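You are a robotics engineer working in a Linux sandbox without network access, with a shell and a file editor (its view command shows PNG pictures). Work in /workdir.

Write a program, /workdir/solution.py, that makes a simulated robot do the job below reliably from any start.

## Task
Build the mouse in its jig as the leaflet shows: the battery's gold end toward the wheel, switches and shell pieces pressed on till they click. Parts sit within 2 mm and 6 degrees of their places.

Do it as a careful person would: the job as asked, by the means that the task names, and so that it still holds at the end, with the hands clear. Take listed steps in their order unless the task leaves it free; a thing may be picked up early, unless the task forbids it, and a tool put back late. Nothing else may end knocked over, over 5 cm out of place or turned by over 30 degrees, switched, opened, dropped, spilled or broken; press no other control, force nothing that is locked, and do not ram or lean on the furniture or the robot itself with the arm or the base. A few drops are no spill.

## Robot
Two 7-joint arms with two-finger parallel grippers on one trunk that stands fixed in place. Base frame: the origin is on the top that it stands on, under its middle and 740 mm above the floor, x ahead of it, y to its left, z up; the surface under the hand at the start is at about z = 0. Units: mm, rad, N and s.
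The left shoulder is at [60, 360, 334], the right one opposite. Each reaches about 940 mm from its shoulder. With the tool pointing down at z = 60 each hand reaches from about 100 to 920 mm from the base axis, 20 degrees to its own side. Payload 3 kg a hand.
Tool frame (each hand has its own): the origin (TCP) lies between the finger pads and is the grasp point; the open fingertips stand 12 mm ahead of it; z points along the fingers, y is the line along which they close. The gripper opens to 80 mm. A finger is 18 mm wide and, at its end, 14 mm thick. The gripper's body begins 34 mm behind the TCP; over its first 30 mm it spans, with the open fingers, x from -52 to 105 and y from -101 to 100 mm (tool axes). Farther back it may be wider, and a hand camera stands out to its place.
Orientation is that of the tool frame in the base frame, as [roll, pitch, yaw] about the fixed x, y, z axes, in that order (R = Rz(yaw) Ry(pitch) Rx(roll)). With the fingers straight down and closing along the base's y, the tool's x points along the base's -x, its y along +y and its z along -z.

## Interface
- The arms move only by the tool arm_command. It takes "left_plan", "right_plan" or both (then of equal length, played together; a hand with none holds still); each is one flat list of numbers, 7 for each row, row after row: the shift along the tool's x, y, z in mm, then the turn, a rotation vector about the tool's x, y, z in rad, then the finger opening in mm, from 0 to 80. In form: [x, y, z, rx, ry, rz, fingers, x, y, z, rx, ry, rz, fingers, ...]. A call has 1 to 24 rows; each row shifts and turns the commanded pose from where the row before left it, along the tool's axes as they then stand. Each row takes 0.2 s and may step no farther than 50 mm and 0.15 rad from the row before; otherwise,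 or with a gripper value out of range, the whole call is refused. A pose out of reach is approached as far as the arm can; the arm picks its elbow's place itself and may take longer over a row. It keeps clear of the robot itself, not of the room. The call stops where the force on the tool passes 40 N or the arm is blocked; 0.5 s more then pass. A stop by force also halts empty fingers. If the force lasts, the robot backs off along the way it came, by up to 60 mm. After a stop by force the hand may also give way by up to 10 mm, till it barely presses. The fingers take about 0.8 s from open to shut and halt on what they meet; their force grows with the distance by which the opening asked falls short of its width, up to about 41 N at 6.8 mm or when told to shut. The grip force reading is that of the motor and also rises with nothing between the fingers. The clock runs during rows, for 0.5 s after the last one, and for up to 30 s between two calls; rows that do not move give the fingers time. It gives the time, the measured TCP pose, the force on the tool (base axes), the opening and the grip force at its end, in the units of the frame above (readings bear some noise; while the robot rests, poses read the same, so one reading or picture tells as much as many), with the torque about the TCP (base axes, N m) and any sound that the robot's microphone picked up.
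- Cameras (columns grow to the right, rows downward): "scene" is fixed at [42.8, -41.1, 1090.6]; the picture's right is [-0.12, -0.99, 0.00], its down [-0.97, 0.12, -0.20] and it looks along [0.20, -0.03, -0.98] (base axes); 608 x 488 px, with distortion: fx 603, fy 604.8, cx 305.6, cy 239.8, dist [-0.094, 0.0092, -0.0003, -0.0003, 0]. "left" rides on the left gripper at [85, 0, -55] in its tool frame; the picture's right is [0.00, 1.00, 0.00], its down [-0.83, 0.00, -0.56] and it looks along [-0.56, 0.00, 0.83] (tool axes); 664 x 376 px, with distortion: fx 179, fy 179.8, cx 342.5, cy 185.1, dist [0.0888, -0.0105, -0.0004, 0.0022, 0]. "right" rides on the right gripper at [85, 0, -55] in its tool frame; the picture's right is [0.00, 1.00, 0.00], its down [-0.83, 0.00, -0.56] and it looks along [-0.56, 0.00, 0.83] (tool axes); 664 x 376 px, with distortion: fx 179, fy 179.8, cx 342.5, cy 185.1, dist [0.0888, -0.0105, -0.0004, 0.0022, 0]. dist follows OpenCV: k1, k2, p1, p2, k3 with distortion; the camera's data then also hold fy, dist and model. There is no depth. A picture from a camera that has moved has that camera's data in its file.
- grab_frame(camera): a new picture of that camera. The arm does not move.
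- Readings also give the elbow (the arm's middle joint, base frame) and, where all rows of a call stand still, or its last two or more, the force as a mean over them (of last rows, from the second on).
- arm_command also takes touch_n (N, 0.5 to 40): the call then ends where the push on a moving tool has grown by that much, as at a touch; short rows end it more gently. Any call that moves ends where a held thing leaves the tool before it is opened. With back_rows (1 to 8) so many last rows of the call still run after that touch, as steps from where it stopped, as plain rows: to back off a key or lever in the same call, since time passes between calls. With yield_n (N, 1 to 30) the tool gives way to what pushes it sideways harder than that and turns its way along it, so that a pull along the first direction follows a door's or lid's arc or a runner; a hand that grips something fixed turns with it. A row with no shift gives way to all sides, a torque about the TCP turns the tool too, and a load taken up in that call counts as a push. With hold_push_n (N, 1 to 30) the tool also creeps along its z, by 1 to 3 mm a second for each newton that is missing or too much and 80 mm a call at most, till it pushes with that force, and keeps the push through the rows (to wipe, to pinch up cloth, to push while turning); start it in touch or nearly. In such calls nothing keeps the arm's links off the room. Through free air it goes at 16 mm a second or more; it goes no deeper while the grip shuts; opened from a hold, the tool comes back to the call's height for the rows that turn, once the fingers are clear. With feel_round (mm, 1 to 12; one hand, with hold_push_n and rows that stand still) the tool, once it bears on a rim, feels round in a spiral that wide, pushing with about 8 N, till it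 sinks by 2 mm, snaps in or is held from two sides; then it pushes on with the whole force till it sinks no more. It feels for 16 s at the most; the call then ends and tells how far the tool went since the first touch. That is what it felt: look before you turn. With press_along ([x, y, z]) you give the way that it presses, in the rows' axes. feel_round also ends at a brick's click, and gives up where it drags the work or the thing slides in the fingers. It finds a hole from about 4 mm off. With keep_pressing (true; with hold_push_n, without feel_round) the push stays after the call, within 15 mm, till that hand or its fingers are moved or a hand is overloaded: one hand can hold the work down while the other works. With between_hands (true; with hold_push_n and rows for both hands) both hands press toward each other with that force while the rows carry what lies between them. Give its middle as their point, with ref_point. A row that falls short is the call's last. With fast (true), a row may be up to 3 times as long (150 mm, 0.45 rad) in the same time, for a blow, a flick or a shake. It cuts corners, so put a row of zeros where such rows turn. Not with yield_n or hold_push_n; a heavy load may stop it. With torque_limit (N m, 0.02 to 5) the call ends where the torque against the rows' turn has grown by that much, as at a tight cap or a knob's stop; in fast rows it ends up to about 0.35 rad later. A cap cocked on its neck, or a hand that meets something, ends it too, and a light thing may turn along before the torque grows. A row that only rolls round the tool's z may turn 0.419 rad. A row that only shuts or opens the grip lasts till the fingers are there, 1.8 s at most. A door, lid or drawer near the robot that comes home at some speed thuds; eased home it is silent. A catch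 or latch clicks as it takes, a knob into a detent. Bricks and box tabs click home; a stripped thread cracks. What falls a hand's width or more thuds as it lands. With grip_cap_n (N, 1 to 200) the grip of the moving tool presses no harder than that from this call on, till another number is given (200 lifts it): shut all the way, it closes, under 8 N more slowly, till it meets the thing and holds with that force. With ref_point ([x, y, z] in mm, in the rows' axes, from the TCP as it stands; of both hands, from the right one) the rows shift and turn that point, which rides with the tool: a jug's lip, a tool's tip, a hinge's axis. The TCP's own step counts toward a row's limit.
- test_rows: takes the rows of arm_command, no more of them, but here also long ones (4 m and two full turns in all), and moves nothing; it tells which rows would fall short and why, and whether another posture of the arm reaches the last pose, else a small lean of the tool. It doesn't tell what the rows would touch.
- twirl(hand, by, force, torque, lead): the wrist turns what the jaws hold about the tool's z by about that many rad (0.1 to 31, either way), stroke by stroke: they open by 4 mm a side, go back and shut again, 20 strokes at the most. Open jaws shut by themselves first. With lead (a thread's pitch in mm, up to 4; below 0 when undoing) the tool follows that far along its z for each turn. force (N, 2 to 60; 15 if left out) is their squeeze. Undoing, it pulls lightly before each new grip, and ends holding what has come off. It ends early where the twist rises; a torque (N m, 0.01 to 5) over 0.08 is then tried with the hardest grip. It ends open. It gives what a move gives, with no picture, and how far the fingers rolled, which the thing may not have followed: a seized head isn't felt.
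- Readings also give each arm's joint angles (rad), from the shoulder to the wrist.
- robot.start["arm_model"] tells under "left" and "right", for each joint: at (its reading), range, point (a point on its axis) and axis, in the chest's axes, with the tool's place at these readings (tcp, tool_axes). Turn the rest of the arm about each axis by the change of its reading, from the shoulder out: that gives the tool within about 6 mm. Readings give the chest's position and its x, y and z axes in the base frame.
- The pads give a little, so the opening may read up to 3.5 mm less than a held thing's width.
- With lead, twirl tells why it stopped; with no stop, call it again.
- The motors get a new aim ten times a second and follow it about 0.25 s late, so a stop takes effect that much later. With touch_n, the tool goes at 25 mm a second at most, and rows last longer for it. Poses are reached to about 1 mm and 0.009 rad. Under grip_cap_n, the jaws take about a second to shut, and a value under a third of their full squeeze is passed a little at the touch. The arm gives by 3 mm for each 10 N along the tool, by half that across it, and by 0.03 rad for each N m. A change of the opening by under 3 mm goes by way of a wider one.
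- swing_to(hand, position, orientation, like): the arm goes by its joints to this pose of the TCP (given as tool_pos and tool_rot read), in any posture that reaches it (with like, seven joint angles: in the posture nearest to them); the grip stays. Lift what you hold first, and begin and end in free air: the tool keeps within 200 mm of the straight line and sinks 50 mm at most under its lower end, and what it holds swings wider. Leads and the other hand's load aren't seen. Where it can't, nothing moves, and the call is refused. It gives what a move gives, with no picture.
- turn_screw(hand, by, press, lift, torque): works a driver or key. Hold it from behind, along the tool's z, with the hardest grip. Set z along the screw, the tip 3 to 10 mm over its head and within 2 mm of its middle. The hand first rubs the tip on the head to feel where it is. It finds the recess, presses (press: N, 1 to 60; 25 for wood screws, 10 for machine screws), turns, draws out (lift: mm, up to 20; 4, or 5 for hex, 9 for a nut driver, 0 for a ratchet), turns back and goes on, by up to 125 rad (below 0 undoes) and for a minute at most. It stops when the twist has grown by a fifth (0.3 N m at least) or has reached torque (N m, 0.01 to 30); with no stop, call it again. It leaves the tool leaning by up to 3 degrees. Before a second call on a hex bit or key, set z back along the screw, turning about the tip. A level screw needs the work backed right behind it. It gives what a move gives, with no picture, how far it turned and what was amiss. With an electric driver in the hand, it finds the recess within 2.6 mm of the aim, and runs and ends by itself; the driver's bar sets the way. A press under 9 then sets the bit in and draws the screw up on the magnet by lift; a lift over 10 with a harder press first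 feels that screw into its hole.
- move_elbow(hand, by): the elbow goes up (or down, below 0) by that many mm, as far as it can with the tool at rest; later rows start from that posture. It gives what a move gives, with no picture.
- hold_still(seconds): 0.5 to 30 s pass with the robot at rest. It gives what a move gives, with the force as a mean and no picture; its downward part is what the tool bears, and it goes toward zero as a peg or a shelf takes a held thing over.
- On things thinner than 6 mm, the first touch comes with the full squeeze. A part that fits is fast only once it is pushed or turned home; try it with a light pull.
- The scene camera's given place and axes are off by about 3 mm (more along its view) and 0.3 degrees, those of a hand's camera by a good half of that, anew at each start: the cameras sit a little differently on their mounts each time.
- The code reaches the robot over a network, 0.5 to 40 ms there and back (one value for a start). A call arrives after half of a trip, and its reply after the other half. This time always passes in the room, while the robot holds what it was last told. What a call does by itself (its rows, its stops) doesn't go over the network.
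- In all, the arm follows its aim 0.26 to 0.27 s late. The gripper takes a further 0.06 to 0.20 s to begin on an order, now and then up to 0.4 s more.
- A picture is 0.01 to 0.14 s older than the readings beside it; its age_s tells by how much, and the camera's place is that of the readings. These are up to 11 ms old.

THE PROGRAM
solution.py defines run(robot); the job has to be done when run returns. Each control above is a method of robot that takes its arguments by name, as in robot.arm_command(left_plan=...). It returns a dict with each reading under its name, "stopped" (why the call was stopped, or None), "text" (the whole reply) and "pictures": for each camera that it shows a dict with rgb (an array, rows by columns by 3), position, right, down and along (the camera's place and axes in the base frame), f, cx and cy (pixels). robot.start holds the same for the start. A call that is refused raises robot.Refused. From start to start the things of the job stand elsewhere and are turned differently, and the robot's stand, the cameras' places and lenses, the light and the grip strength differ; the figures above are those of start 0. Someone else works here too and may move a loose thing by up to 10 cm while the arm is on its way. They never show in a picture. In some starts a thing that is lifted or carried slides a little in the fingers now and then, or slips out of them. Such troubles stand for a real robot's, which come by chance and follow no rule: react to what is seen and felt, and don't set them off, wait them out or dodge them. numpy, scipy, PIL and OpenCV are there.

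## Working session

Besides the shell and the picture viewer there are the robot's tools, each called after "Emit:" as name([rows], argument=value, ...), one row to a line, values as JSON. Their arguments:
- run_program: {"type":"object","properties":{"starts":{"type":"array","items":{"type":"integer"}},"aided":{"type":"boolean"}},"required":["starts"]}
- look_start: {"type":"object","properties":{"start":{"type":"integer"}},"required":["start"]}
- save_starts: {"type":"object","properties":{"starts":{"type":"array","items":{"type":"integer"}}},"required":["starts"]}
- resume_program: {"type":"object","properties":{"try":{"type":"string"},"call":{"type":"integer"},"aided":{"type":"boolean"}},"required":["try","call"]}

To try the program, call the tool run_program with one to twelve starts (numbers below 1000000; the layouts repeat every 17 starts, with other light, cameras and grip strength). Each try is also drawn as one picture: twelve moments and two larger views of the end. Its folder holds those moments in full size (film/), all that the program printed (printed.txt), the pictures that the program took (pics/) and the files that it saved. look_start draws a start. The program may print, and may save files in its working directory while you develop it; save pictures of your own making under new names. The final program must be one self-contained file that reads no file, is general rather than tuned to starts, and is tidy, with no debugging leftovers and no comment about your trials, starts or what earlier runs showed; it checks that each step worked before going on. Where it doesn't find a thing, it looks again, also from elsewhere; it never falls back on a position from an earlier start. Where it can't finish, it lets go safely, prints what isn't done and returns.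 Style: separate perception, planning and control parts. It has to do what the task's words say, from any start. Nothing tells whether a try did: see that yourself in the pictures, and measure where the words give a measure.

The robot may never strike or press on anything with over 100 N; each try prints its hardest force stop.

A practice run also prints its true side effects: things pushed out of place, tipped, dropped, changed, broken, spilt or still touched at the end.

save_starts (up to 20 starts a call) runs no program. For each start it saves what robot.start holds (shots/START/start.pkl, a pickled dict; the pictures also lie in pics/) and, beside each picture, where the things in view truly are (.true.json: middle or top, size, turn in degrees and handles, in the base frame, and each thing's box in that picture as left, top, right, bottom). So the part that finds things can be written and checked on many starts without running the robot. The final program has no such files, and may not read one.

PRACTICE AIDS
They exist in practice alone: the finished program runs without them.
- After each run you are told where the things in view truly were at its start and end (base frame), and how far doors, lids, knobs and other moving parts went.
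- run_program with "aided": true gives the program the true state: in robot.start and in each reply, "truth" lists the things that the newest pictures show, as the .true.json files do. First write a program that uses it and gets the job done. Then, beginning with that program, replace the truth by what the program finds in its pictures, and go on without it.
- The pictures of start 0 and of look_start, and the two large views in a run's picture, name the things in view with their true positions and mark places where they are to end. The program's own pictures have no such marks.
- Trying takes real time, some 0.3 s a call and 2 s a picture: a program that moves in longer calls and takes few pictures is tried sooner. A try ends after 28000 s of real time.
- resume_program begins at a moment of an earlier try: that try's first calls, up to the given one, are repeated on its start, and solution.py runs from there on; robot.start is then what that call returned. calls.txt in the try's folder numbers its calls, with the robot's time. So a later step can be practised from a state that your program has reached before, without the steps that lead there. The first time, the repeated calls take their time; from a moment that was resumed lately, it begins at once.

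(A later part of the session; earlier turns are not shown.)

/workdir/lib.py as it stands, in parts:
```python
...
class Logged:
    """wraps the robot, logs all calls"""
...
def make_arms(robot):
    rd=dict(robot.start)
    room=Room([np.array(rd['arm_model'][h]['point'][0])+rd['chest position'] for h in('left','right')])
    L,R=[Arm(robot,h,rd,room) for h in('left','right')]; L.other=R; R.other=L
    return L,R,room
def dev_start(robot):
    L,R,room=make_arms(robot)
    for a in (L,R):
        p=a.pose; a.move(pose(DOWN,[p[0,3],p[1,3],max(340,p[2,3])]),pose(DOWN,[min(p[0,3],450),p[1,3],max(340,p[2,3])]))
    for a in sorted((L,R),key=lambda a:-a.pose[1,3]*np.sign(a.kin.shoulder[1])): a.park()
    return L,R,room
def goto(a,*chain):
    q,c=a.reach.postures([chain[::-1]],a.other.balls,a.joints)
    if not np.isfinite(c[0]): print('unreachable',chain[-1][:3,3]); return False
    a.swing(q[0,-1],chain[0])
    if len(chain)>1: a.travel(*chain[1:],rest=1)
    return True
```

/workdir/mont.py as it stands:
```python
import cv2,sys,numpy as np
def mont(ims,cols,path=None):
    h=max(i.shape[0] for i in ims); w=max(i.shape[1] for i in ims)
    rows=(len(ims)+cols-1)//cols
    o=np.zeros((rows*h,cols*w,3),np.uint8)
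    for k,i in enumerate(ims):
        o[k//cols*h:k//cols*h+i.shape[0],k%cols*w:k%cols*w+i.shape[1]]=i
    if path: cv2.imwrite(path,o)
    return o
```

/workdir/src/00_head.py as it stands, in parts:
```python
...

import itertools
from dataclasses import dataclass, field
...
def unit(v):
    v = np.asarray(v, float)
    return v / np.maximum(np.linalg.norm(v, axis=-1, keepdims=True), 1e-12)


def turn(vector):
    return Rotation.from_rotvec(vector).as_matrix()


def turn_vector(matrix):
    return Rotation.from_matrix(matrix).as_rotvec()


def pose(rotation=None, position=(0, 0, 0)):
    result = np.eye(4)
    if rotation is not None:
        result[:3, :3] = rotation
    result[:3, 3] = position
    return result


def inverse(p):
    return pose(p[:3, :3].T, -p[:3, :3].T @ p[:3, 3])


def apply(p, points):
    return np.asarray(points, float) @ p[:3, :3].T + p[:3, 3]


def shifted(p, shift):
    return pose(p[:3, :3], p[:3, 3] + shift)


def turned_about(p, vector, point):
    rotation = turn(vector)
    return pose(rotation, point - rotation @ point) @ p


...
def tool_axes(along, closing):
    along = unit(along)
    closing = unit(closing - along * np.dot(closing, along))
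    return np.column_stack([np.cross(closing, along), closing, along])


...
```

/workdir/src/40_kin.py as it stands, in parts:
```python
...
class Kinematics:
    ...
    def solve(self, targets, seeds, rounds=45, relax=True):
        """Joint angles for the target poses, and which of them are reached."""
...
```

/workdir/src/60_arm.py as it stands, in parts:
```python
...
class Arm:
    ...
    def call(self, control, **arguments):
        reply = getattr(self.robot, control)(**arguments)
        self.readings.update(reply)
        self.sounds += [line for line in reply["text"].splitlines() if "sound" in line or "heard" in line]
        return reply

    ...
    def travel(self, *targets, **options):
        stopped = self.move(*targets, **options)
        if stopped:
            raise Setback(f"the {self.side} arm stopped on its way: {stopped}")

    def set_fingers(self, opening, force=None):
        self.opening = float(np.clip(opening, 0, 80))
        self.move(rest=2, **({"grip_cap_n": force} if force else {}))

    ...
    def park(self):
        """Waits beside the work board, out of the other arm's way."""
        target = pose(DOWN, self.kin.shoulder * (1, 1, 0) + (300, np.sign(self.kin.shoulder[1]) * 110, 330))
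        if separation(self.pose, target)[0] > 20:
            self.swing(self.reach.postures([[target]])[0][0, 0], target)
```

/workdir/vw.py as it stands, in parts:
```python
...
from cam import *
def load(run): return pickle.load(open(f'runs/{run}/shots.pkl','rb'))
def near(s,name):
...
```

View /workdir/v/a.png

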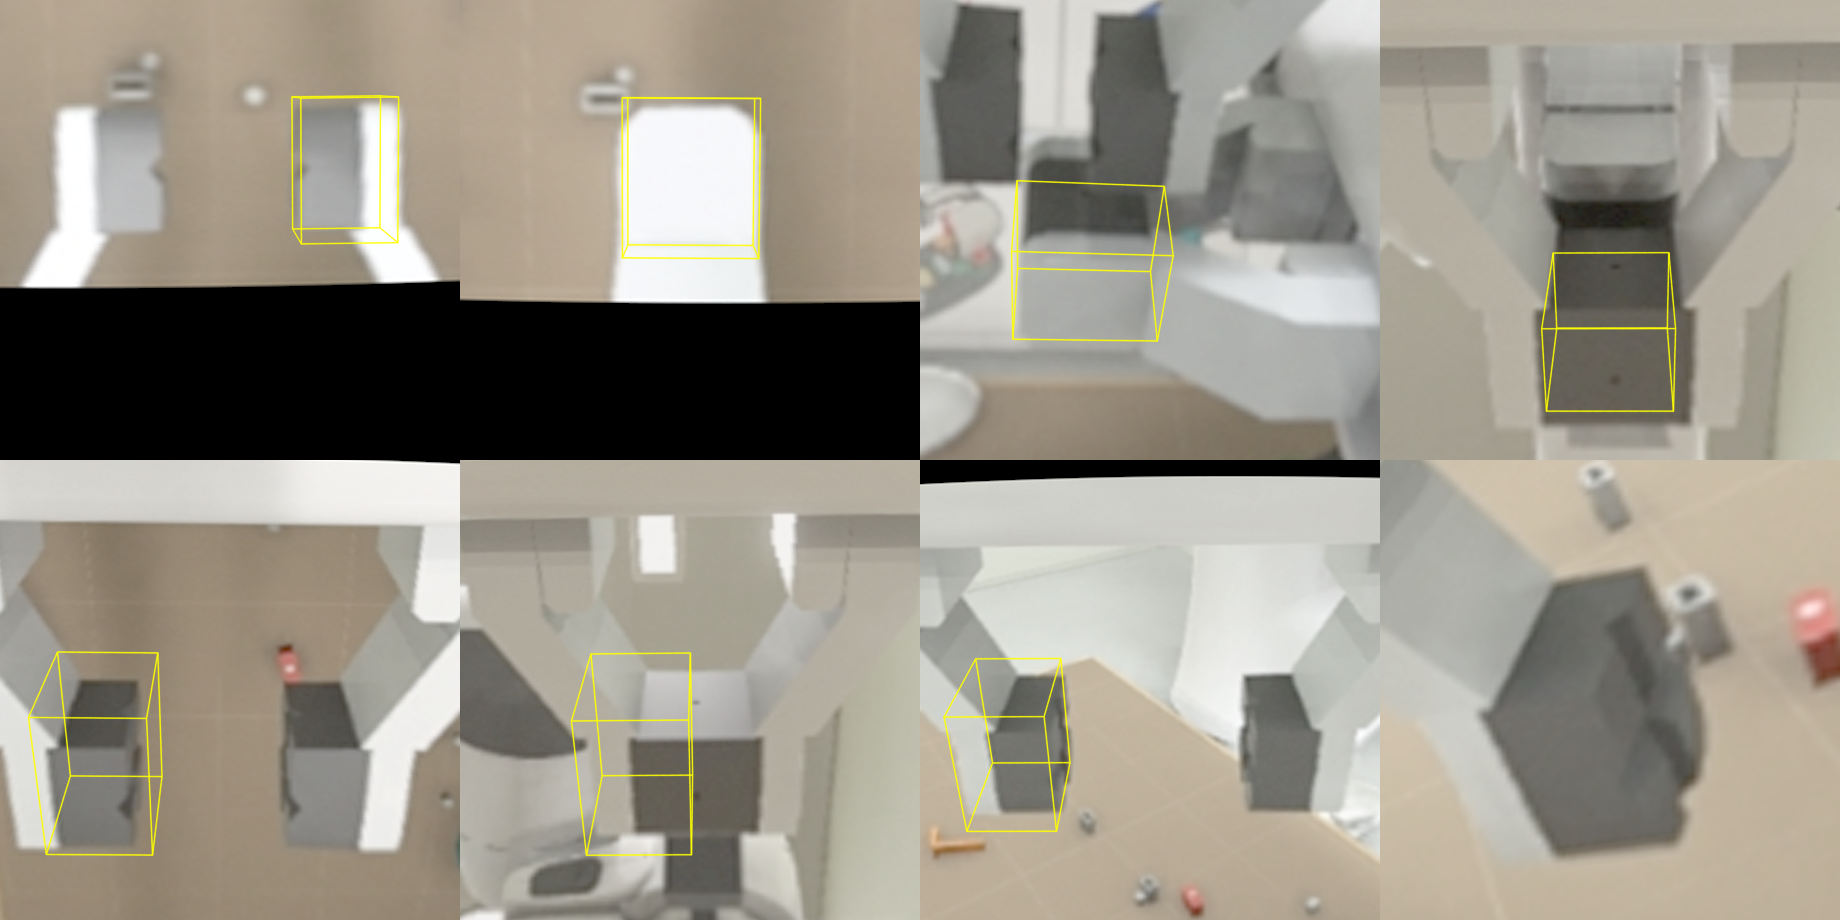

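```bash
cd /workdir/src; cat > 10_mesh.py <<'E'
def loft(rings, colour, hollow=False):
    """A solid through a series of closed outlines: (vertices, triangles, colour)."""
    rings = np.array(rings, float)
    count, size = rings.shape[:2]
    index = np.arange(count * size).reshape(count, size)
    lower, upper = (index, np.roll(index, -1, 0)) if hollow else (index[:-1], index[1:])
    quads = [np.stack([lower, np.roll(lower, -1, 1), np.roll(upper, -1, 1), upper], -1).reshape(-1, 4)]
    if not hollow:
        i = np.arange(size // 2 - 1)
        cap = np.stack([i, i + 1, size - 2 - i, size - 1 - i], -1)
        quads += [cap[:, ::-1], cap + index[-1, 0]]
    quads, vertices = np.concatenate(quads), rings.reshape(-1, 3)
    triangles = np.r_[quads[:, :3], quads[:, [0, 2, 3]]]
    if np.linalg.det(vertices[triangles]).sum() < 0:
        triangles = triangles[:, ::-1]
    return vertices, triangles, colour


def rectangle(x, y, width, length):
    return np.array([(-1, -1), (1, -1), (1, 1), (-1, 1)]) * (width / 2, length / 2) + (x, y)


def circle(x, y, radius, sides=20):
    angles = np.arange(sides) * 2 * np.pi / sides
    return np.c_[x + radius * np.cos(angles), y + radius * np.sin(angles)]


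def prism(outline, low, high, colour, axis=2):
    return loft([np.insert(np.array(outline, float), axis, level, 1) for level in (low, high)], colour)


def tube(outer, inner, low, high, colour):
    walls = (outer, low), (outer, high), (inner, high), (inner, low)
    return loft([np.insert(outline, 2, level, 1) for outline, level in walls], colour, hollow=True)


def socket(x, y, width, length, wall, low, high, colour):
    return tube(rectangle(x, y, width + 2 * wall, length + 2 * wall), rectangle(x, y, width, length), low, high, colour)


class Shape:
    """A rigid thing made of solids, with what is needed to draw it and to keep clear of it."""

    def __init__(self, solids):
        starts = np.cumsum([0] + [len(vertices) for vertices, _, _ in solids])
        self.vertices = np.concatenate([vertices for vertices, _, _ in solids])
        self.triangles = np.concatenate([solid[1] + start for solid, start in zip(solids, starts)])
        self.colours = np.concatenate([np.full(len(triangles), colour) for _, triangles, colour in solids])
        a, b, c = self.vertices[self.triangles.T]
        self.normals = unit(np.cross(b - a, c - a))
        self.levels = (self.normals * a).sum(1)
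        self.centre = (self.vertices.min(0) + self.vertices.max(0)) / 2
        self.radius = np.linalg.norm(self.vertices - self.centre, axis=1).max()

    @functools.cached_property
    def edges(self):
        """The ends of each edge, the two triangles that meet there, and whether it is sharp."""
        ends = np.sort(self.triangles[:, [[0, 1], [1, 2], [2, 0]]].reshape(-1, 2), 1)
        order = np.lexsort(ends.T)
        faces = (order // 3).reshape(-1, 2)
        bend = (self.normals[faces[:, 0]] * self.normals[faces[:, 1]]).sum(1)
        bent = bend < 1 - 1e-7
        return ends[order[::2]][bent], faces[bent], bend[bent] < 0.8

    @functools.cached_property
    def skin(self):
        """Points all over the surface, about a millimetre apart."""
        points = []
        for corners in self.vertices[self.triangles]:
            steps = int(np.linalg.norm(corners - np.roll(corners, 1, 0), axis=1).max()) + 1
            i, j = np.tril_indices(steps + 1)
            points.append(np.c_[steps - i, i - j, j] @ corners / steps)
        points = np.concatenate([self.vertices] + points)
        return points[np.unique(np.round(points), axis=0, return_index=True)[1]]
E
sed -i 's/^import itertools/import functools\nimport itertools/' 00_head.py
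cat > 20_view.py <<'E'
# =============================================================================
# PERCEPTION: cameras, drawing shapes, and fitting them to pictures
# =============================================================================

class Picture:
    """A camera's picture with the camera's pose (x right, y down, z along its view)."""

    def __init__(self, data, mount_error=np.eye(4)):
        axes = Rotation.from_matrix(np.column_stack([data["right"], data["down"], data["along"]])).as_matrix()
        self.pose = pose(axes, data["position"]) @ mount_error
        self.rgb = np.asarray(data["rgb"], np.float32)
        self.focal = np.array([data["f"], data.get("fy", data["f"])])
        self.middle = np.array([data["cx"], data["cy"]])
        self.distortion = data.get("dist", np.zeros(5))
        self.open = np.ones(self.rgb.shape[:2], np.float32)

    def project(self, points):
        local = apply(inverse(self.pose), points)
        x, y = np.moveaxis(local[..., :2] / np.maximum(local[..., 2:], 1), -1, 0)
        k1, k2, p1, p2, k3 = self.distortion
        r2 = np.minimum(x * x + y * y, 5)
        gain = 1 + r2 * (k1 + r2 * (k2 + r2 * k3))
        skew = 2 * np.clip(p1 * y + p2 * x, -0.1, 0.1)
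        return np.stack([x * (gain + skew) + p2 * r2, y * (gain + skew) + p1 * r2], -1) * self.focal + self.middle

    def sample(self, grid):
        """The colours seen toward a grid of points, and where they are seen at all."""
        pixels = np.clip(self.project(grid), -9, 9999).astype(np.float32)
        return (cv2.remap(self.rgb, pixels, None, cv2.INTER_CUBIC, borderMode=cv2.BORDER_REPLICATE),
                cv2.remap(self.open, pixels, None, cv2.INTER_LINEAR) > 0.99)


def spread_out(counts):
    """For runs of the given lengths: each element's run, and its place in that run."""
    run = np.repeat(np.arange(len(counts)), counts)
    return run, np.arange(len(run)) - (np.cumsum(counts) - counts)[run]


def lookup(image, pixels):
    pixels = np.asarray(pixels, np.float32)
    flat = pixels.reshape(len(pixels), -1, 2)
    values = cv2.remap(image, flat, None, cv2.INTER_LINEAR) if len(flat) else np.zeros(0)
    return values.reshape(pixels.shape[:-1] + image.shape[2:])


@dataclass
class Outline:
    """Points on the visible edges of a shape, in the shape's frame and in a view."""
    points: np.ndarray
    pixels: np.ndarray
    across: np.ndarray
    lengths: np.ndarray
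    outer: np.ndarray
    crease: np.ndarray
    ends: np.ndarray
    shares: np.ndarray
    faces: np.ndarray


class Lens:
    """An ideal camera that looks from `position` straight at `target`."""

    def __init__(self, position, target, radius, scale, right=X):
        along = unit(target - position)
        self.pose = pose(tool_axes(along, np.cross(along, right)), position)
        self.scale, self.size = scale, int(2 * radius * scale) + 1
        self.focal = scale * np.linalg.norm(target - position)
        self.middle = (self.size - 1) / 2
        self.cover = np.zeros(self.size ** 2, np.int64)

    def pixels(self, local):
        return local[..., :2] / np.maximum(local[..., 2:], 1) * self.focal + self.middle

    def project(self, points):
        return self.pixels(apply(inverse(self.pose), points))

    def depths(self, shape, at):
        """For each pixel, the nearness of the shape (high bits) and the number of its triangle plus one."""
        relative = inverse(self.pose) @ at
        local, normals = apply(relative, shape.vertices), shape.normals @ relative[:3, :3].T
        levels = shape.levels + normals @ relative[:3, 3]
        front = np.flatnonzero((levels < -1e-3) & (local[shape.triangles, 2].min(1) > 5))
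        corners = self.pixels(local)[shape.triangles[front]]
        corners = np.take_along_axis(corners, np.argsort(corners[..., 1], 1)[..., None], 1)
        top, bottom = np.clip(np.ceil(corners[:, ::2, 1]), 0, self.size).astype(int).T
        run, row = spread_out(bottom - top)
        row += top[run]
        a, b, c = corners[run].transpose(1, 2, 0)

        def crossing(p, q):
            return p[0] + (q[0] - p[0]) * (row - p[1]) / np.maximum(q[1] - p[1], 1e-9)

        sides = np.sort([crossing(a, c), np.where(row < b[1], crossing(a, b), crossing(b, c))], 0)
        left, right = np.clip(np.ceil(sides), 0, self.size).astype(int)
        face = front[run]
        slope = normals[face] / levels[face, None] * (1e9 / self.focal)
        first = slope[:, 0] * (left - self.middle) + slope[:, 1] * (row - self.middle) + slope[:, 2] * self.focal
        span, column = spread_out(right - left)
        nearness = (first[span] + slope[span, 0] * column).astype(np.int64)
        result = np.zeros(self.size ** 2, np.int64)
        np.maximum.at(result, (row * self.size + left)[span] + column, nearness << 16 | face[span] + 1)
        return result

    def hide_behind(self, shape, at):
        self.cover = np.maximum(self.cover, self.depths(shape, at) >> 16 << 16)

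    def draw(self, shape, at):
        """The number of the shape's triangle seen in each pixel, or -1."""
        return ((np.maximum(self.cover, self.depths(shape, at)) & 0xFFFF) - 1).reshape(self.size, self.size)

    def outline(self, shape, at, spacing=0.7):
        faces = self.draw(shape, at)
        relative = inverse(self.pose) @ at
        ends, pairs, sharp = shape.edges
        facing = (shape.normals @ inverse(relative)[:3, 3] > shape.levels)[pairs].sum(1)
        ends = ends[(facing == 1) | (sharp & (facing == 2))]
        tips = self.pixels(apply(relative, shape.vertices))[ends]
        along = tips[:, 1] - tips[:, 0]
        lengths = np.minimum(np.linalg.norm(along, axis=1) / self.scale, 150)
        counts = np.ceil(lengths / spacing).astype(int)
        edge, place = spread_out(counts)
        shares = ((place + 0.5) / counts[edge])[:, None]
        points = shape.vertices[ends[edge, 0]] * (1 - shares) + shape.vertices[ends[edge, 1]] * shares
        pixels = self.pixels(apply(relative, points))
        across = unit(along[edge, ::-1] * (1, -1))
        beside = np.clip(np.round(pixels + np.array([-1.1, 1.1])[:, None, None] * across), 0, self.size - 1)
        seen = faces[beside[..., 1].astype(int), beside[..., 0].astype(int)]
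        touching = (seen >= 0) & (np.abs((shape.normals[seen] * points).sum(-1) - shape.levels[seen]) < 0.35)
        crease = touching.all(0) & (shape.colours[seen[0]] == shape.colours[seen[1]])
        flat = crease & ((shape.normals[seen[0]] * shape.normals[seen[1]]).sum(1) > 0.85)
        keep = touching.any(0) & ~flat & (np.abs(pixels - self.middle).max(1) < self.middle - 2)
        across[seen[0] < 0] *= -1
        columns = points, pixels, across, (lengths / np.maximum(counts, 1))[edge], (seen < 0).any(0), crease, ends[edge], shares
        return Outline(*(column[keep] for column in columns), faces)


COLOUR_AXES = np.array([(0.33, 0.34, 0.33), (1.0, -1.0, 0.0), (0.5, 0.5, -1.0)], np.float32)


class View(Lens):
    """The part of a picture round one point, free of distortion, with its colour gradients."""

    def __init__(self, picture, target, radius, frame=np.eye(4), finest=5.0):
        camera = inverse(frame) @ picture.pose
        depth = max(apply(inverse(camera), target)[2], 20)
        self.sharpness = picture.focal[0] / depth
        super().__init__(camera[:3, 3], target, radius, np.clip(1.5 * self.sharpness, 2.0, finest), camera[:3, 0])
        steps = (np.arange(self.size) - self.middle) / self.scale
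        grid = np.dstack([*np.meshgrid(steps, steps), np.full((self.size, self.size), self.focal / self.scale)])
        self.rgb, seen = picture.sample(apply(frame @ self.pose, grid))
        self.seen = cv2.erode(seen.astype(np.float32), np.ones((5, 5)))
        grain = self.scale / self.sharpness
        channels = cv2.GaussianBlur(self.rgb @ COLOUR_AXES.T, (0, 0), 0.5 * grain)
        light = cv2.GaussianBlur(channels[..., 0], (0, 0), 5 * grain) + 25
        gain = (self.seen * grain / light)[..., None]
        self.gradient = [cv2.Scharr(channels, -1, *order, scale=1 / 32) * gain for order in ((1, 0), (0, 1))]

    def edge_strength(self, outline, offsets):
        """How strong an edge (0 to 1) runs parallel to the outline at these offsets (mm) across it."""
        across = outline.across[:, None].astype(np.float32)
        pixels = outline.pixels[:, None] + across * (offsets[:, None] * self.scale)
        gx, gy = (lookup(g, pixels) for g in self.gradient)
        normal = np.linalg.norm(gx * across[..., :1] + gy * across[..., 1:], axis=-1)
        askew = np.linalg.norm(gx * across[..., 1:] - gy * across[..., :1], axis=-1)
        return normal / (normal + 0.04), normal ** 2 / (normal ** 2 + 4 * askew ** 2 + 1e-9)

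    def match(self, outline, reach):
        """For each outline point: how far off (mm) the likeliest edge within reach lies, and its weight."""
        reach = max(reach, 1.3 / self.sharpness)
        count = int(np.ceil(reach * self.scale * 1.5))
        offsets = np.linspace(-reach, reach, 2 * count + 1)
        strength, parallel = self.edge_strength(outline, offsets)
        before, middle, after = strength[:, :-2], strength[:, 1:-1], strength[:, 2:]
        merit = (middle >= before) * (middle > after) * middle ** 2 * parallel[:, 1:-1]
        best = np.arange(len(merit)), (merit * np.exp(-1.2 * (offsets[1:-1] / reach) ** 2)).argmax(1)
        nudge = (after[best] - before[best]) / np.maximum(2 * (2 * middle[best] - before[best] - after[best]), 1e-6)
        weights = merit[best] * outline.lengths * np.where(outline.crease, 0.5, 1)
        return offsets[1:-1][best[1]] + np.clip(nudge, -0.5, 0.5) * reach / count, weights
E
cd ..; cat > mdl.py <<'E'
"""dev: parametric models"""
from lib import *
DARK,GREY,LIGHT,GREEN,RED,ORANGE,TEAL,BLUE,GOLD=range(9)
def egg(P,inset=0,n=56):
    a=np.arange(n)*2*np.pi/n; c,s=np.cos(a),np.sin(a)
    e=np.where(s>0,P['nf'],P['nr']); L=np.where(s>0,P['yf']-P['y0'],P['y0']-P['yr'])-inset
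    r=(abs(c)**e+abs(s)**e)**(-1/e)
    return np.c_[(P['hw']-inset)*r*c,P['y0']+L*r*s]
def base(P):
    S=[prism(egg(P,.5),0,P['floor'],DARK),tube(egg(P),egg(P,P['rimw']),0,P['rim'],DARK)]
    f=P['floor']
    S+=[socket(0,P['ly'],P['lw'],P['ll'],P['lt'],f,P['lz'],DARK),socket(0,P['by'],P['bw'],P['bl'],P['bt'],f,P['bz'],DARK),
        socket(0,P['ny'],P['nw'],P['nl'],P['nt'],f,P['nz'],DARK),
        prism(rectangle(0,P['plus'],P['pl'],P['pw']),f,f+.1,LIGHT),prism(rectangle(0,P['plus'],P['pw'],P['pl']),f,f+.1,LIGHT),prism(rectangle(0,P['minus'],P['ml'],P['mw']),f,f+.1,LIGHT),
        prism(rectangle(0,P['c1y'],P['c1w'],.8),f,P['c1z'],LIGHT),prism(rectangle(0,P['c2y'],P['c2w'],.8),f,P['c2z'],LIGHT),
        prism(circle(0,P['j0'],P['jr']),0,P['jz'],LIGHT),prism(circle(0,P['j3'],P['jr']),0,P['jz'],LIGHT)]
    for s in(-1,1):
        S+=[socket(s*P['ax'],P['ay'],P['aw'],P['al'],P['at'],f,P['az'],DARK),socket(s*P['cx'],P['cy'],P['cw'],P['cl'],P['at'],f,P['cz'],DARK),
            tube(circle(s*P['wx'],P['wy'],P['wo']),circle(s*P['wx'],P['wy'],P['wi']),f,P['wz'],DARK),
            prism(circle(s*P['px'],P['py'],P['pr'],12),f,P['pz'],DARK),prism(circle(s*P['px'],P['py'],P['pr2'],12),P['pz'],P['pz2'],DARK),
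            prism(circle(s*P['qx'],P['qy'],P['qr'],12),f,P['pz'],DARK),prism(rectangle(s*P['rx'],P['ry'],P['rw'],P['rl']),f,P['pz'],DARK),
            prism(rectangle(s*(P['bw']+P['bt'])/2,P['sy'],P['bt'],P['sl']),f,P['sz'],DARK),
            prism(circle(s*P['j1x'],P['j1y'],P['jr']),0,P['jz'],LIGHT),prism(circle(s*P['j2x'],P['j2y'],P['jr']),0,P['jz'],LIGHT)]
    return Shape(S)
P0={'base':dict(hw=28,y0=6,yf=56,yr=-56,nf=2.8,nr=2.1,floor=2,rimw=2.2,rim=7,ly=11,lw=19,ll=13,lt=1.2,lz=4,by=-25.2,bw=15.2,bl=51.5,bt=1.3,bz=5,
  ny=51.3,nw=5.8,nl=3.2,nt=1.2,nz=11,plus=-9.3,pl=7,pw=1.6,minus=-41,ml=5,mw=2.2,c1y=1,c1w=8,c1z=12,c2y=-51.5,c2w=6,c2z=8,j0=61,j3=-61,jr=4,jz=5,
  ax=19.5,ay=15,aw=4,al=10.6,at=1.6,az=14,cx=19,cy=-6,cw=4.5,cl=6.6,cz=14,wx=17,wy=-25,wo=7.2,wi=6.1,wz=5,px=18.2,py=27.5,pr=3,pz=7,pr2=1.4,pz2=11,qx=11,qy=42,qr=2.4,
  rx=12,ry=11.5,rw=1.6,rl=10,sy=-24,sl=32,sz=7,j1x=32,j1y=30.3,j2x=28.3,j2y=-37.5)}
E
cat > fitm.py <<'E'
"""dev: bundle fit of shape parameters, object poses and camera mounts"""
from mdl import *
import mdl, json
from mont import mont
def load(run): return pickle.load(open(f'runs/{run}/shots.pkl','rb'))
def vec(v): return pose(turn(v[3:]),v[:3])
DB=pickle.load(open('db.pkl','rb')) if os.path.exists('db.pkl') else {'P':{},'mount':{},'pose':{}}
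def save(): pickle.dump(DB,open('db.pkl','wb'))
def params(name): return {**P0[name],**DB['P'].get(name,{})}
def pic(run,s): return Picture(s,vec(DB['mount'].get((run.split('_')[1],s['cam']),np.zeros(6))))
def overlay(v,shape,T,px=360,g=.6,edges=True):
    k=px/v.size; im=cv2.resize((255*(np.clip(v.rgb,0,255)/255)**g).astype(np.uint8)[...,::-1],(px,px),interpolation=cv2.INTER_CUBIC).copy()
    if edges:
        o=v.outline(shape,T,max(.5,4/k/v.scale))
        for p in (o.pixels+.5)*k-.5: cv2.circle(im,tuple(np.int32(p*16)),8,(0,255,255),-1,cv2.LINE_AA,4)
    return im
def bundle(fn,P,free,obs,poses,dof,mounts=False,reaches=(2,1.5,1,1,.7,.7,.5,.5),prior=1.,occ=None):
    """obs: (run, shot, pose key). dof: indices of the pose twist that are free (world axes)"""
    P=dict(P); Pi=dict(P); keys=list(poses); mk=sorted({(r.split('_')[1],s['cam']) for r,s,k in obs}) if mounts else []
    n=len(free)+6*len(keys)+6*len(mk)
    for reach in reaches:
        sh={k:fn(P,k) for k in keys}; dV={k:[(fn({**P,f:P[f]+1e-3},k).vertices-sh[k].vertices)/1e-3 for f in free] for k in keys}
        H=np.zeros((n,n)); g=np.zeros(n); E=W=0
        for run,s,k in obs:
            T=poses[k]; p=pic(run,s); c=apply(T,sh[k].centre); v=View(p,c,sh[k].radius+4)
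            if occ:
                for a,b in occ(s,k): v.hide_behind(a,b)
            o=v.outline(sh[k],T)
            if not len(o.points): continue
            d,w=v.match(o,reach); w=w/(1+(d/(reach*.4))**2)*min(v.sharpness/2,1)**2
            Xw=apply(T,o.points); loc=apply(inverse(v.pose),Xw)
            N=np.c_[o.across,-(o.across*loc[:,:2]).sum(1)/loc[:,2]]*(v.focal/v.scale/loc[:,2:])@v.pose[:3,:3].T
            J=np.zeros((len(d),n)); Nl=N@T[:3,:3]
            for i,D in enumerate(dV[k]): J[:,i]=((D[o.ends[:,0]]*(1-o.shares)+D[o.ends[:,1]]*o.shares)*Nl).sum(1)
            i=len(free)+6*keys.index(k); J[:,i:i+6]=np.c_[N,np.cross(Xw-c,N)]
            if mounts:
                i=len(free)+6*len(keys)+6*mk.index((run.split('_')[1],s['cam'])); Nc=N@p.pose[:3,:3]
                J[:,i:i+6]=-np.c_[Nc,np.cross(apply(inverse(p.pose),Xw),Nc)]
            H+=J.T@(J*w[:,None]); g+=J.T@(w*d); E+=w@d**2; W+=w.sum()
        reg=np.r_[np.full(len(free),.3*prior),np.tile([(.01 if i<3 else 3) if i in dof else 1e12 for i in range(6)],len(keys)),np.tile([.1]*3+[3e4]*3,len(mk))]
        g[:len(free)]-=reg[:len(free)]*np.array([P[f]-Pi[f] for f in free])
        for j,m in enumerate(mk):
            i=len(free)+6*len(keys)+6*j; g[i:i+6]-=reg[i:i+6]*DB['mount'].get(m,np.zeros(6))
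        x=np.linalg.solve(H+np.diag(reg),g)
        for i,f in enumerate(free): P[f]+=x[i]
        for j,k in enumerate(keys):
            t=x[len(free)+6*j:][:6]; poses[k]=shifted(turned_about(poses[k],t[3:],apply(poses[k],sh[k].centre)),t[:3])
        for j,m in enumerate(mk): DB['mount'][m]=DB['mount'].get(m,np.zeros(6))+x[len(free)+6*len(keys)+6*j:][:6]
    print('rms',round(float(np.sqrt(E/W)),3),'W',round(float(W)))
    return P
def show(P): print(' '.join(f'{k}={v:.2f}' for k,v in P.items()))
E
cat > t1.py <<'E'
from fitm import *
P=params('base'); MR=turn(-Z*np.pi/2)
poses={'004_start0':pose(MR,(250,-85,12)),'005_start10':pose(MR,(250,-35,12)),'005_start13':pose(MR,(250,-35,12))}
obs=[(r,s,r) for r in poses for s in load(r) if 'base' in s['tag']]
def pins(P,k):
    return Shape([prism(circle(x,y,P['jr']),P['jz']-.3,P['jz'],LIGHT) for x,y in [(0,P['j0']),(0,P['j3'])]+[(s*P['j%dx'%i],P['j%dy'%i]) for s in(-1,1) for i in(1,2)]])
t=time.time()
P=bundle(pins,P,['jr','jz','j0','j3','j1x','j1y','j2x','j2y'],obs,poses,[],True,(5,4,3,2,2,1,1),prior=20)
P=bundle(lambda P,k:base(P),P,list(P),obs,poses,[0,1,5],True,(1,1,.8,.8,.6,.6,.5,.5))
show(P); print(DB['mount'],{k:(T[:3,3],turn_vector(T[:3,:3])) for k,T in poses.items()},time.time()-t)
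DB['P']['base']=P; save()
sh=base(P)
mont([overlay(View(pic(r,s),apply(poses[k],sh.centre),62),sh,poses[k],640) for r,s,k in [obs[i] for i in (18,21,26,29,33,47)]],3,'v/a.png')
E
python3 t1.py
```

```text
rms 0.343 W 1801
rms 0.207 W 15395
hw=27.97 y0=3.29 yf=55.63 yr=-55.94 nf=3.03 nr=2.04 floor=1.84 rimw=2.02 rim=7.32 ly=11.10 lw=19.49 ll=13.27 lt=1.08 lz=4.66 by=-24.93 bw=15.95 bl=52.15 bt=0.82 bz=5.77 ny=51.45 nw=5.26 nl=2.40 nt=1.50 nz=11.49 plus=-8.57 pl=6.78 pw=1.55 minus=-40.24 ml=4.82 mw=2.24 c1y=1.32 c1w=7.93 c1z=12.67 c2y=-51.31 c2w=6.03 c2z=9.49 j0=60.14 j3=-61.36 jr=3.76 jz=5.21 ax=19.49 ay=15.09 aw=4.73 al=10.76 at=1.33 az=13.91 cx=19.03 cy=-5.55 cw=4.91 cl=6.80 cz=13.78 wx=16.87 wy=-24.43 wo=6.92 wi=6.32 wz=5.65 px=18.03 py=27.18 pr=2.93 pz=8.39 pr2=1.37 pz2=11.97 qx=11.02 qy=41.49 qr=2.30 rx=12.04 ry=11.51 rw=1.38 rl=9.90 sy=-24.27 sl=32.01 sz=8.42 j1x=31.53 j1y=30.44 j2x=28.03 j2y=-36.82
{('start0', 'right'): array([-0.912, -0.366,  0.136,  0.   ,  0.002, -0.001]), ('start10', 'left'): array([ 0.65 , -0.089,  2.124,  0.   ,  0.002,  0.001]), ('start10', 'right'): array([ 0.38 ,  1.12 , -0.867,  0.009,  0.003, -0.004]), ('start13', 'left'): array([0.061, 1.787, 5.076, 0.006, 0.005, 0.003]), ('start13', 'right'): array([ 0.376,  3.233,  0.202,  0.008, -0.001, -0.004])} {'004_start0': (array([249.221, -84.673,  12.   ]), array([-0.   ,  0.   , -1.569])), '005_start10': (array([249.994, -35.319,  12.   ]), array([ 0.   , -0.   , -1.573])), '005_start13': (array([249.886, -34.93 ,  12.   ]), array([ 0.   , -0.   , -1.572]))} 34.162641286849976
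```

View /workdir/v/a.png

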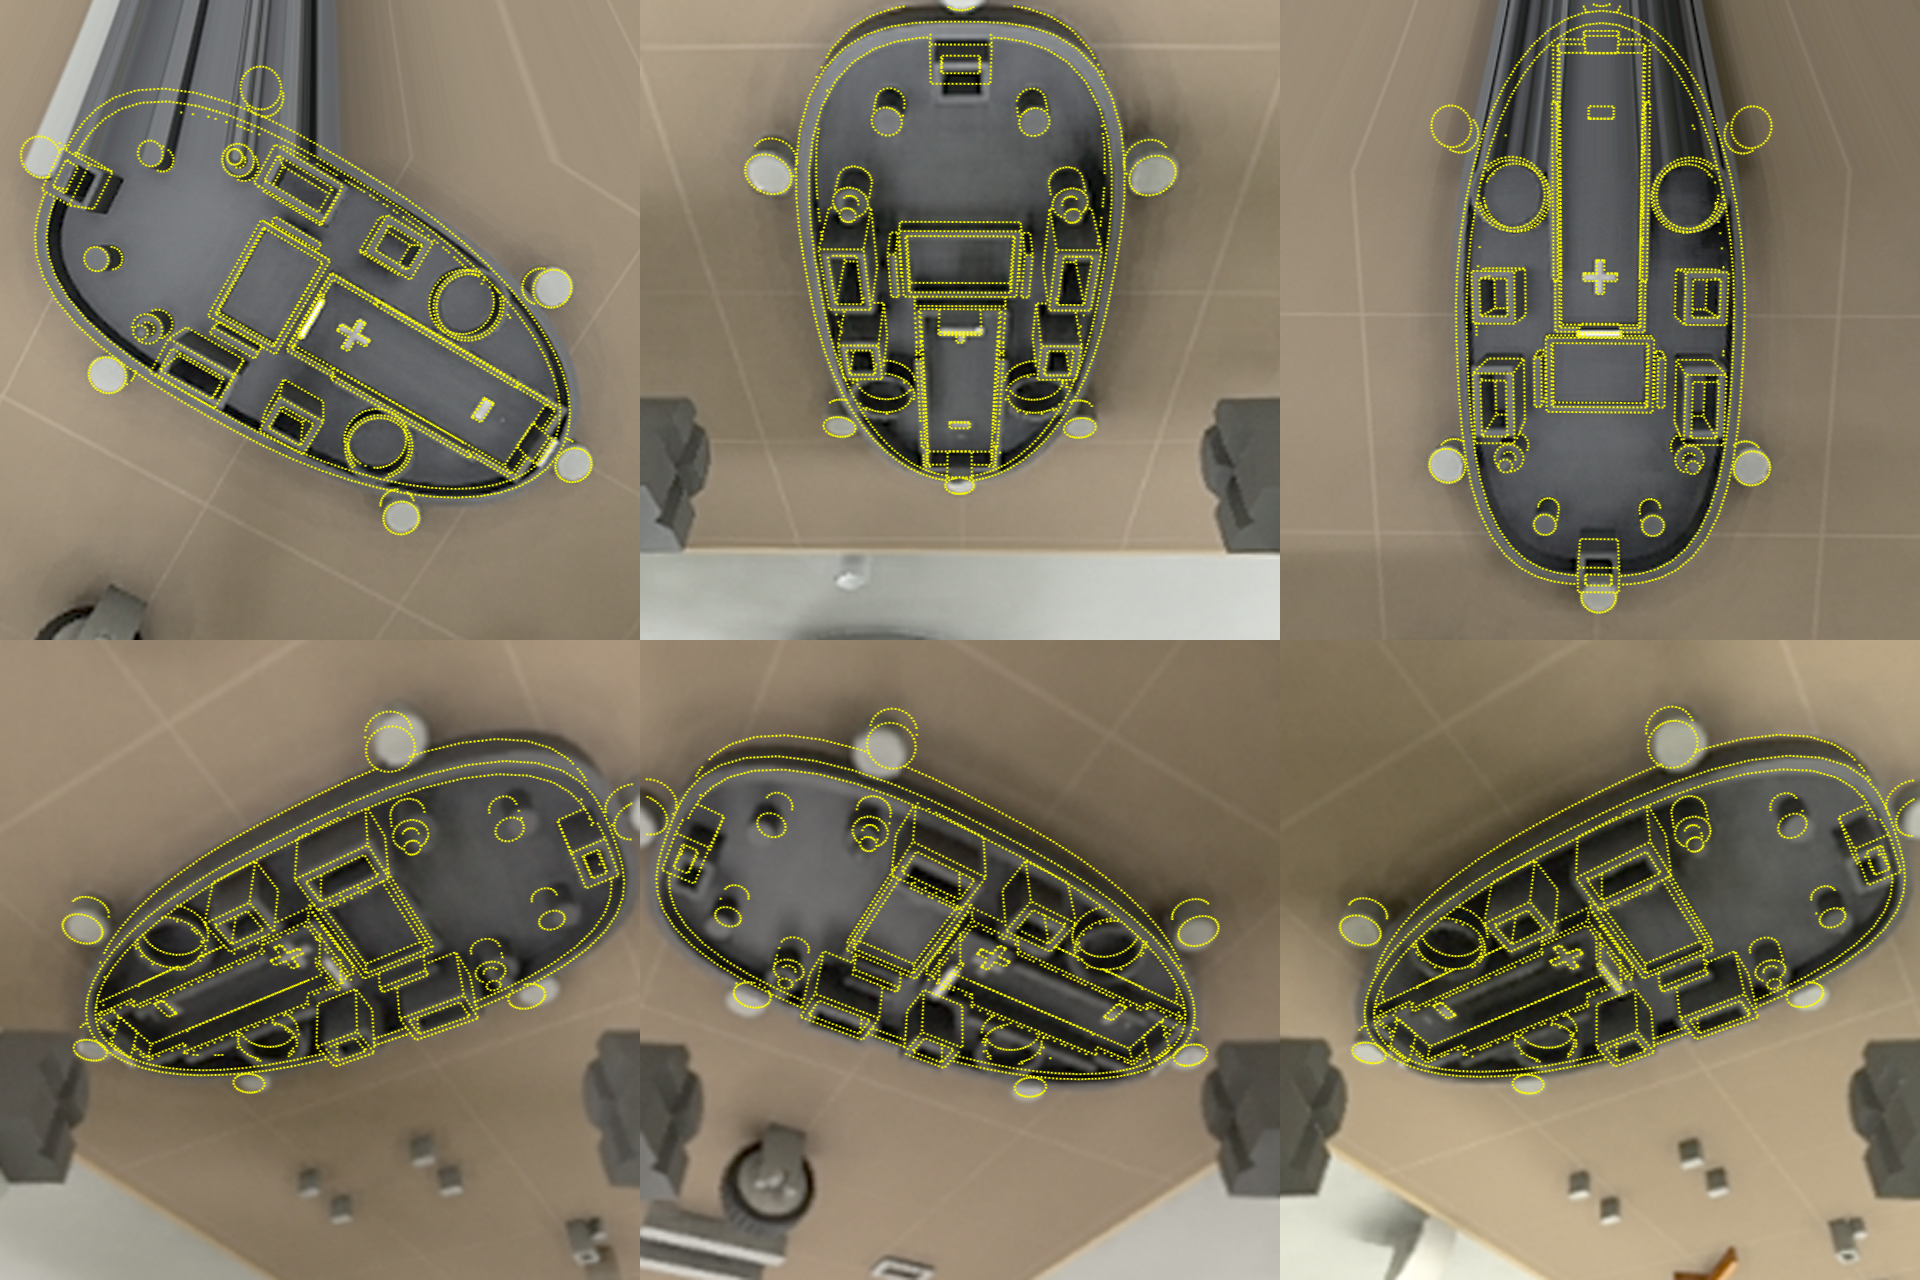

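```bash
cd /workdir; cat > t2.py <<'E'
from fitm import *
def find_pin(p,c,reach=7,r=3.9):
    s=5; n=int((reach+r+2)*s); st=np.arange(-n,n+1)/s
    grid=np.dstack([*np.meshgrid(st,st),np.zeros((2*n+1,)*2)])+c
    rgb,seen=p.sample(grid)
    f=cv2.GaussianBlur(rgb@np.float32([-.6,.3,1.3]),(0,0),1.2)
    m=int((r+1.6)*s); k=np.hypot(*np.meshgrid(*[np.arange(-m,m+1)/s]*2))
    ker=(-(k-r)*np.exp(-((k-r)/.6)**2)).astype(np.float32); ker[ker<0]*=ker[ker>0].sum()/-ker[ker<0].sum(); ker/=ker[ker>0].sum()
    R=cv2.filter2D(f,-1,ker)[m:-m,m:-m]; j,i=np.unravel_index(R[1:-1,1:-1].argmax(),np.array(R.shape)-2); i+=1;j+=1
    if not seen[j:j+2*m+1,i:i+2*m+1].all() or R[j,i]<12: return None
    sub=lambda a,b,c:(c-a)/(2*(2*b-a-c)+1e-9)
    return grid[j+m,i+m]+np.clip([sub(*R[j,i-1:i+2]),sub(*R[j-1:j+2,i]),0],-.5,.5)/s
if __name__=='__main__':
    MR=turn(-Z*np.pi/2)
    poses={'004_start0':pose(MR,(250,-85,12)),'005_start10':pose(MR,(250,-35,12)),'005_start13':pose(MR,(250,-35,12))}
    pins=np.array([(0,60.5,5),(0,-60.5,5),(31.5,30.4,5),(-31.5,30.4,5),(28,-37,5),(-28,-37,5)])
    for r,T in poses.items():
      for cam in('left','right'):
        O=[]
        for s in load(r):
            if 'base' in s['tag'] and s['cam']==cam:
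                p=Picture(s)
                for i,c in enumerate(apply(T,pins)):
                    m=find_pin(p,c)
                    if m is not None: O.append((p.pose,i,unit(apply(inverse(p.pose),m))))
        if not O: continue
        def res(x):
            M=vec(x[:6]); P=apply(T,pins+x[7:].reshape(6,3))
            return np.r_[np.concatenate([100*(unit(apply(inverse(C@M),P[i]))-unit(d*(1,1,1+x[6]))) for C,i,d in O]),x[:3]*.02,x[3:6]*10,x[6]*W]
        for W in (1e4,1):
            f=least_squares(res,np.zeros(25),loss='soft_l1',f_scale=.15,x_scale='jac')
            print(r,cam,len(O),f.x[:3],f.x[3:7]*1000,'med',np.median(abs(f.fun)).round(3),(abs(f.fun)>.4).sum()); print('   ',(pins+f.x[7:].reshape(6,3)).round(2).ravel())
E
python3 t2.py
```

```text
004_start0 right 82 [-1.168 -0.443  0.622] [ 2.579  4.415 -1.52   0.   ] med 0.037 0
    [ -0.48  59.43   4.68  -0.21 -62.29   4.75  31.24  29.74   4.51 -31.97  29.53   4.6   27.77 -37.73   4.64 -28.28 -37.81   4.74]
004_start0 right 82 [-1.165 -0.647  0.242] [ 1.726  4.347 -1.482  4.908] med 0.034 0
    [ -0.48  59.43   4.48  -0.21 -62.3    4.54  31.23  29.72   4.36 -31.98  29.55   4.38  27.78 -37.72   4.45 -28.27 -37.81   4.54]
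005_start10 left 58 [ 0.359  4.008 -3.917] [0.153 4.602 0.804 0.   ] med 0.047 2
    [  0.41  60.32  12.62   0.48 -61.47  12.4   32.03  30.5   12.5  -31.11  30.49  12.4   28.56 -36.84  12.43 -27.61 -36.92  12.41]
005_start10 left 58 [ 0.355  2.972 -3.857] [-2.831  4.587  0.828 10.232] med 0.045 2
    [  0.41  60.28  11.33   0.48 -61.4   11.16  32.01  30.47  11.24 -31.09  30.46  11.14  28.53 -36.81  11.18 -27.59 -36.87  11.17]
005_start10 right 58 [-0.066  0.015 -0.463] [1.143 1.332 3.555 0.   ] med 0.04 1
    [ -1.12  62.11   6.77  -0.89 -59.75   6.6   30.57  32.25   6.54 -32.69  32.23   6.6   27.14 -35.16   6.51 -28.98 -35.09   6.58]
005_start10 right 58 [-0.07  -0.129 -0.539] [0.587 1.365 3.557 1.991] med 0.041 1
    [ -1.13  62.11   6.62  -0.89 -59.75   6.45  30.57  32.25   6.39 -32.69  32.22   6.45  27.14 -35.15   6.37 -28.97 -35.08   6.43]
005_start13 left 58 [0.509 4.228 2.157] [ 1.143  5.006 -3.912  0.   ] med 0.047 2
    [  0.41  61.01  10.9    0.74 -60.95  10.63  32.21  31.28  10.6  -31.11  31.12  10.68  28.78 -36.22  10.57 -27.45 -36.38  10.61]
005_start13 left 58 [0.501 3.883 1.369] [-1.677  5.017 -3.914  9.357] med 0.045 1
    [  0.41  60.94  10.84   0.74 -60.91  10.54  32.2   31.26  10.52 -31.09  31.09  10.6   28.76 -36.18  10.49 -27.43 -36.35  10.54]
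005_start13 right 58 [-0.237  0.294  3.943] [1.323 0.635 0.893 0.   ] med 0.037 3
    [ -1.31  60.67   2.33  -1.25 -60.91   2.07  30.3   30.96   2.05 -32.87  30.97   2.05  26.82 -36.27   1.98 -29.2  -36.24   2.11]
005_start13 right 58 [-0.256  0.18   3.149] [-0.499  0.815  0.868  6.675] med 0.035 2
    [ -1.31  60.65   2.49  -1.25 -60.89   2.22  30.29  30.95   2.21 -32.86  30.95   2.21  26.8  -36.24   2.15 -29.18 -36.22   2.27]
```

```bash
cd /workdir; cat > solution.py <<'E'
import sys; sys.path.insert(0,'/workdir')
from lib import *
def run(robot):
    robot=Logged(robot)
    try: go(robot)
    finally: robot.save()
def go(robot):
    L,R,room=dev_start(robot)
    b=np.array([t for t in robot.grab_frame(camera='scene')['truth'] if 'base' in t['name']][0]['centre'])
    room.leaflet_foot=pose(None,(b[0]+226,b[1],0))
    def snap(c,tag): robot.tag=tag; robot.grab_frame(camera=c)
    for a,s in ((L,1),(R,-1)):
        for yaw,pitch,roll in ((0,0,0),(0,-40,0),(0,25,0),(0,0,25),(0,0,-25),(-90,0,0),(-90,-45,0),(-90,25,0),(-180,0,0),(-180,25,0),(-180,-30,0),(70,0,0),(70,30,0),(70,-25,0)):
            Rm=turn(Z*s*np.radians(yaw))@turn(X*np.radians(roll))@turn(Y*np.radians(pitch))@DOWN
            T=pose(Rm,b-Rm@np.array([45,0,65]))
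            try:
                if goto(a,shifted(T,Z*50),T):
                    snap(a.side,'base')
                    if (yaw,pitch,roll)==(0,0,0):
                        a.travel(shifted(T,Z*40)); a.call('move_elbow',hand=a.side,by=-60); snap(a.side,'base'); a.call('move_elbow',hand=a.side,by=60)
                        a.aim=a.pose
                        a.travel(shifted(T,Z*60+Y*s*120-X*100))
                        for w in (0,20,50,80): a.set_fingers(w); snap(a.side,'own')
                    else: a.travel(shifted(T,Z*50))
            except Setback as e: print(e)
        a.park()
E
```

```text
(no output)
```

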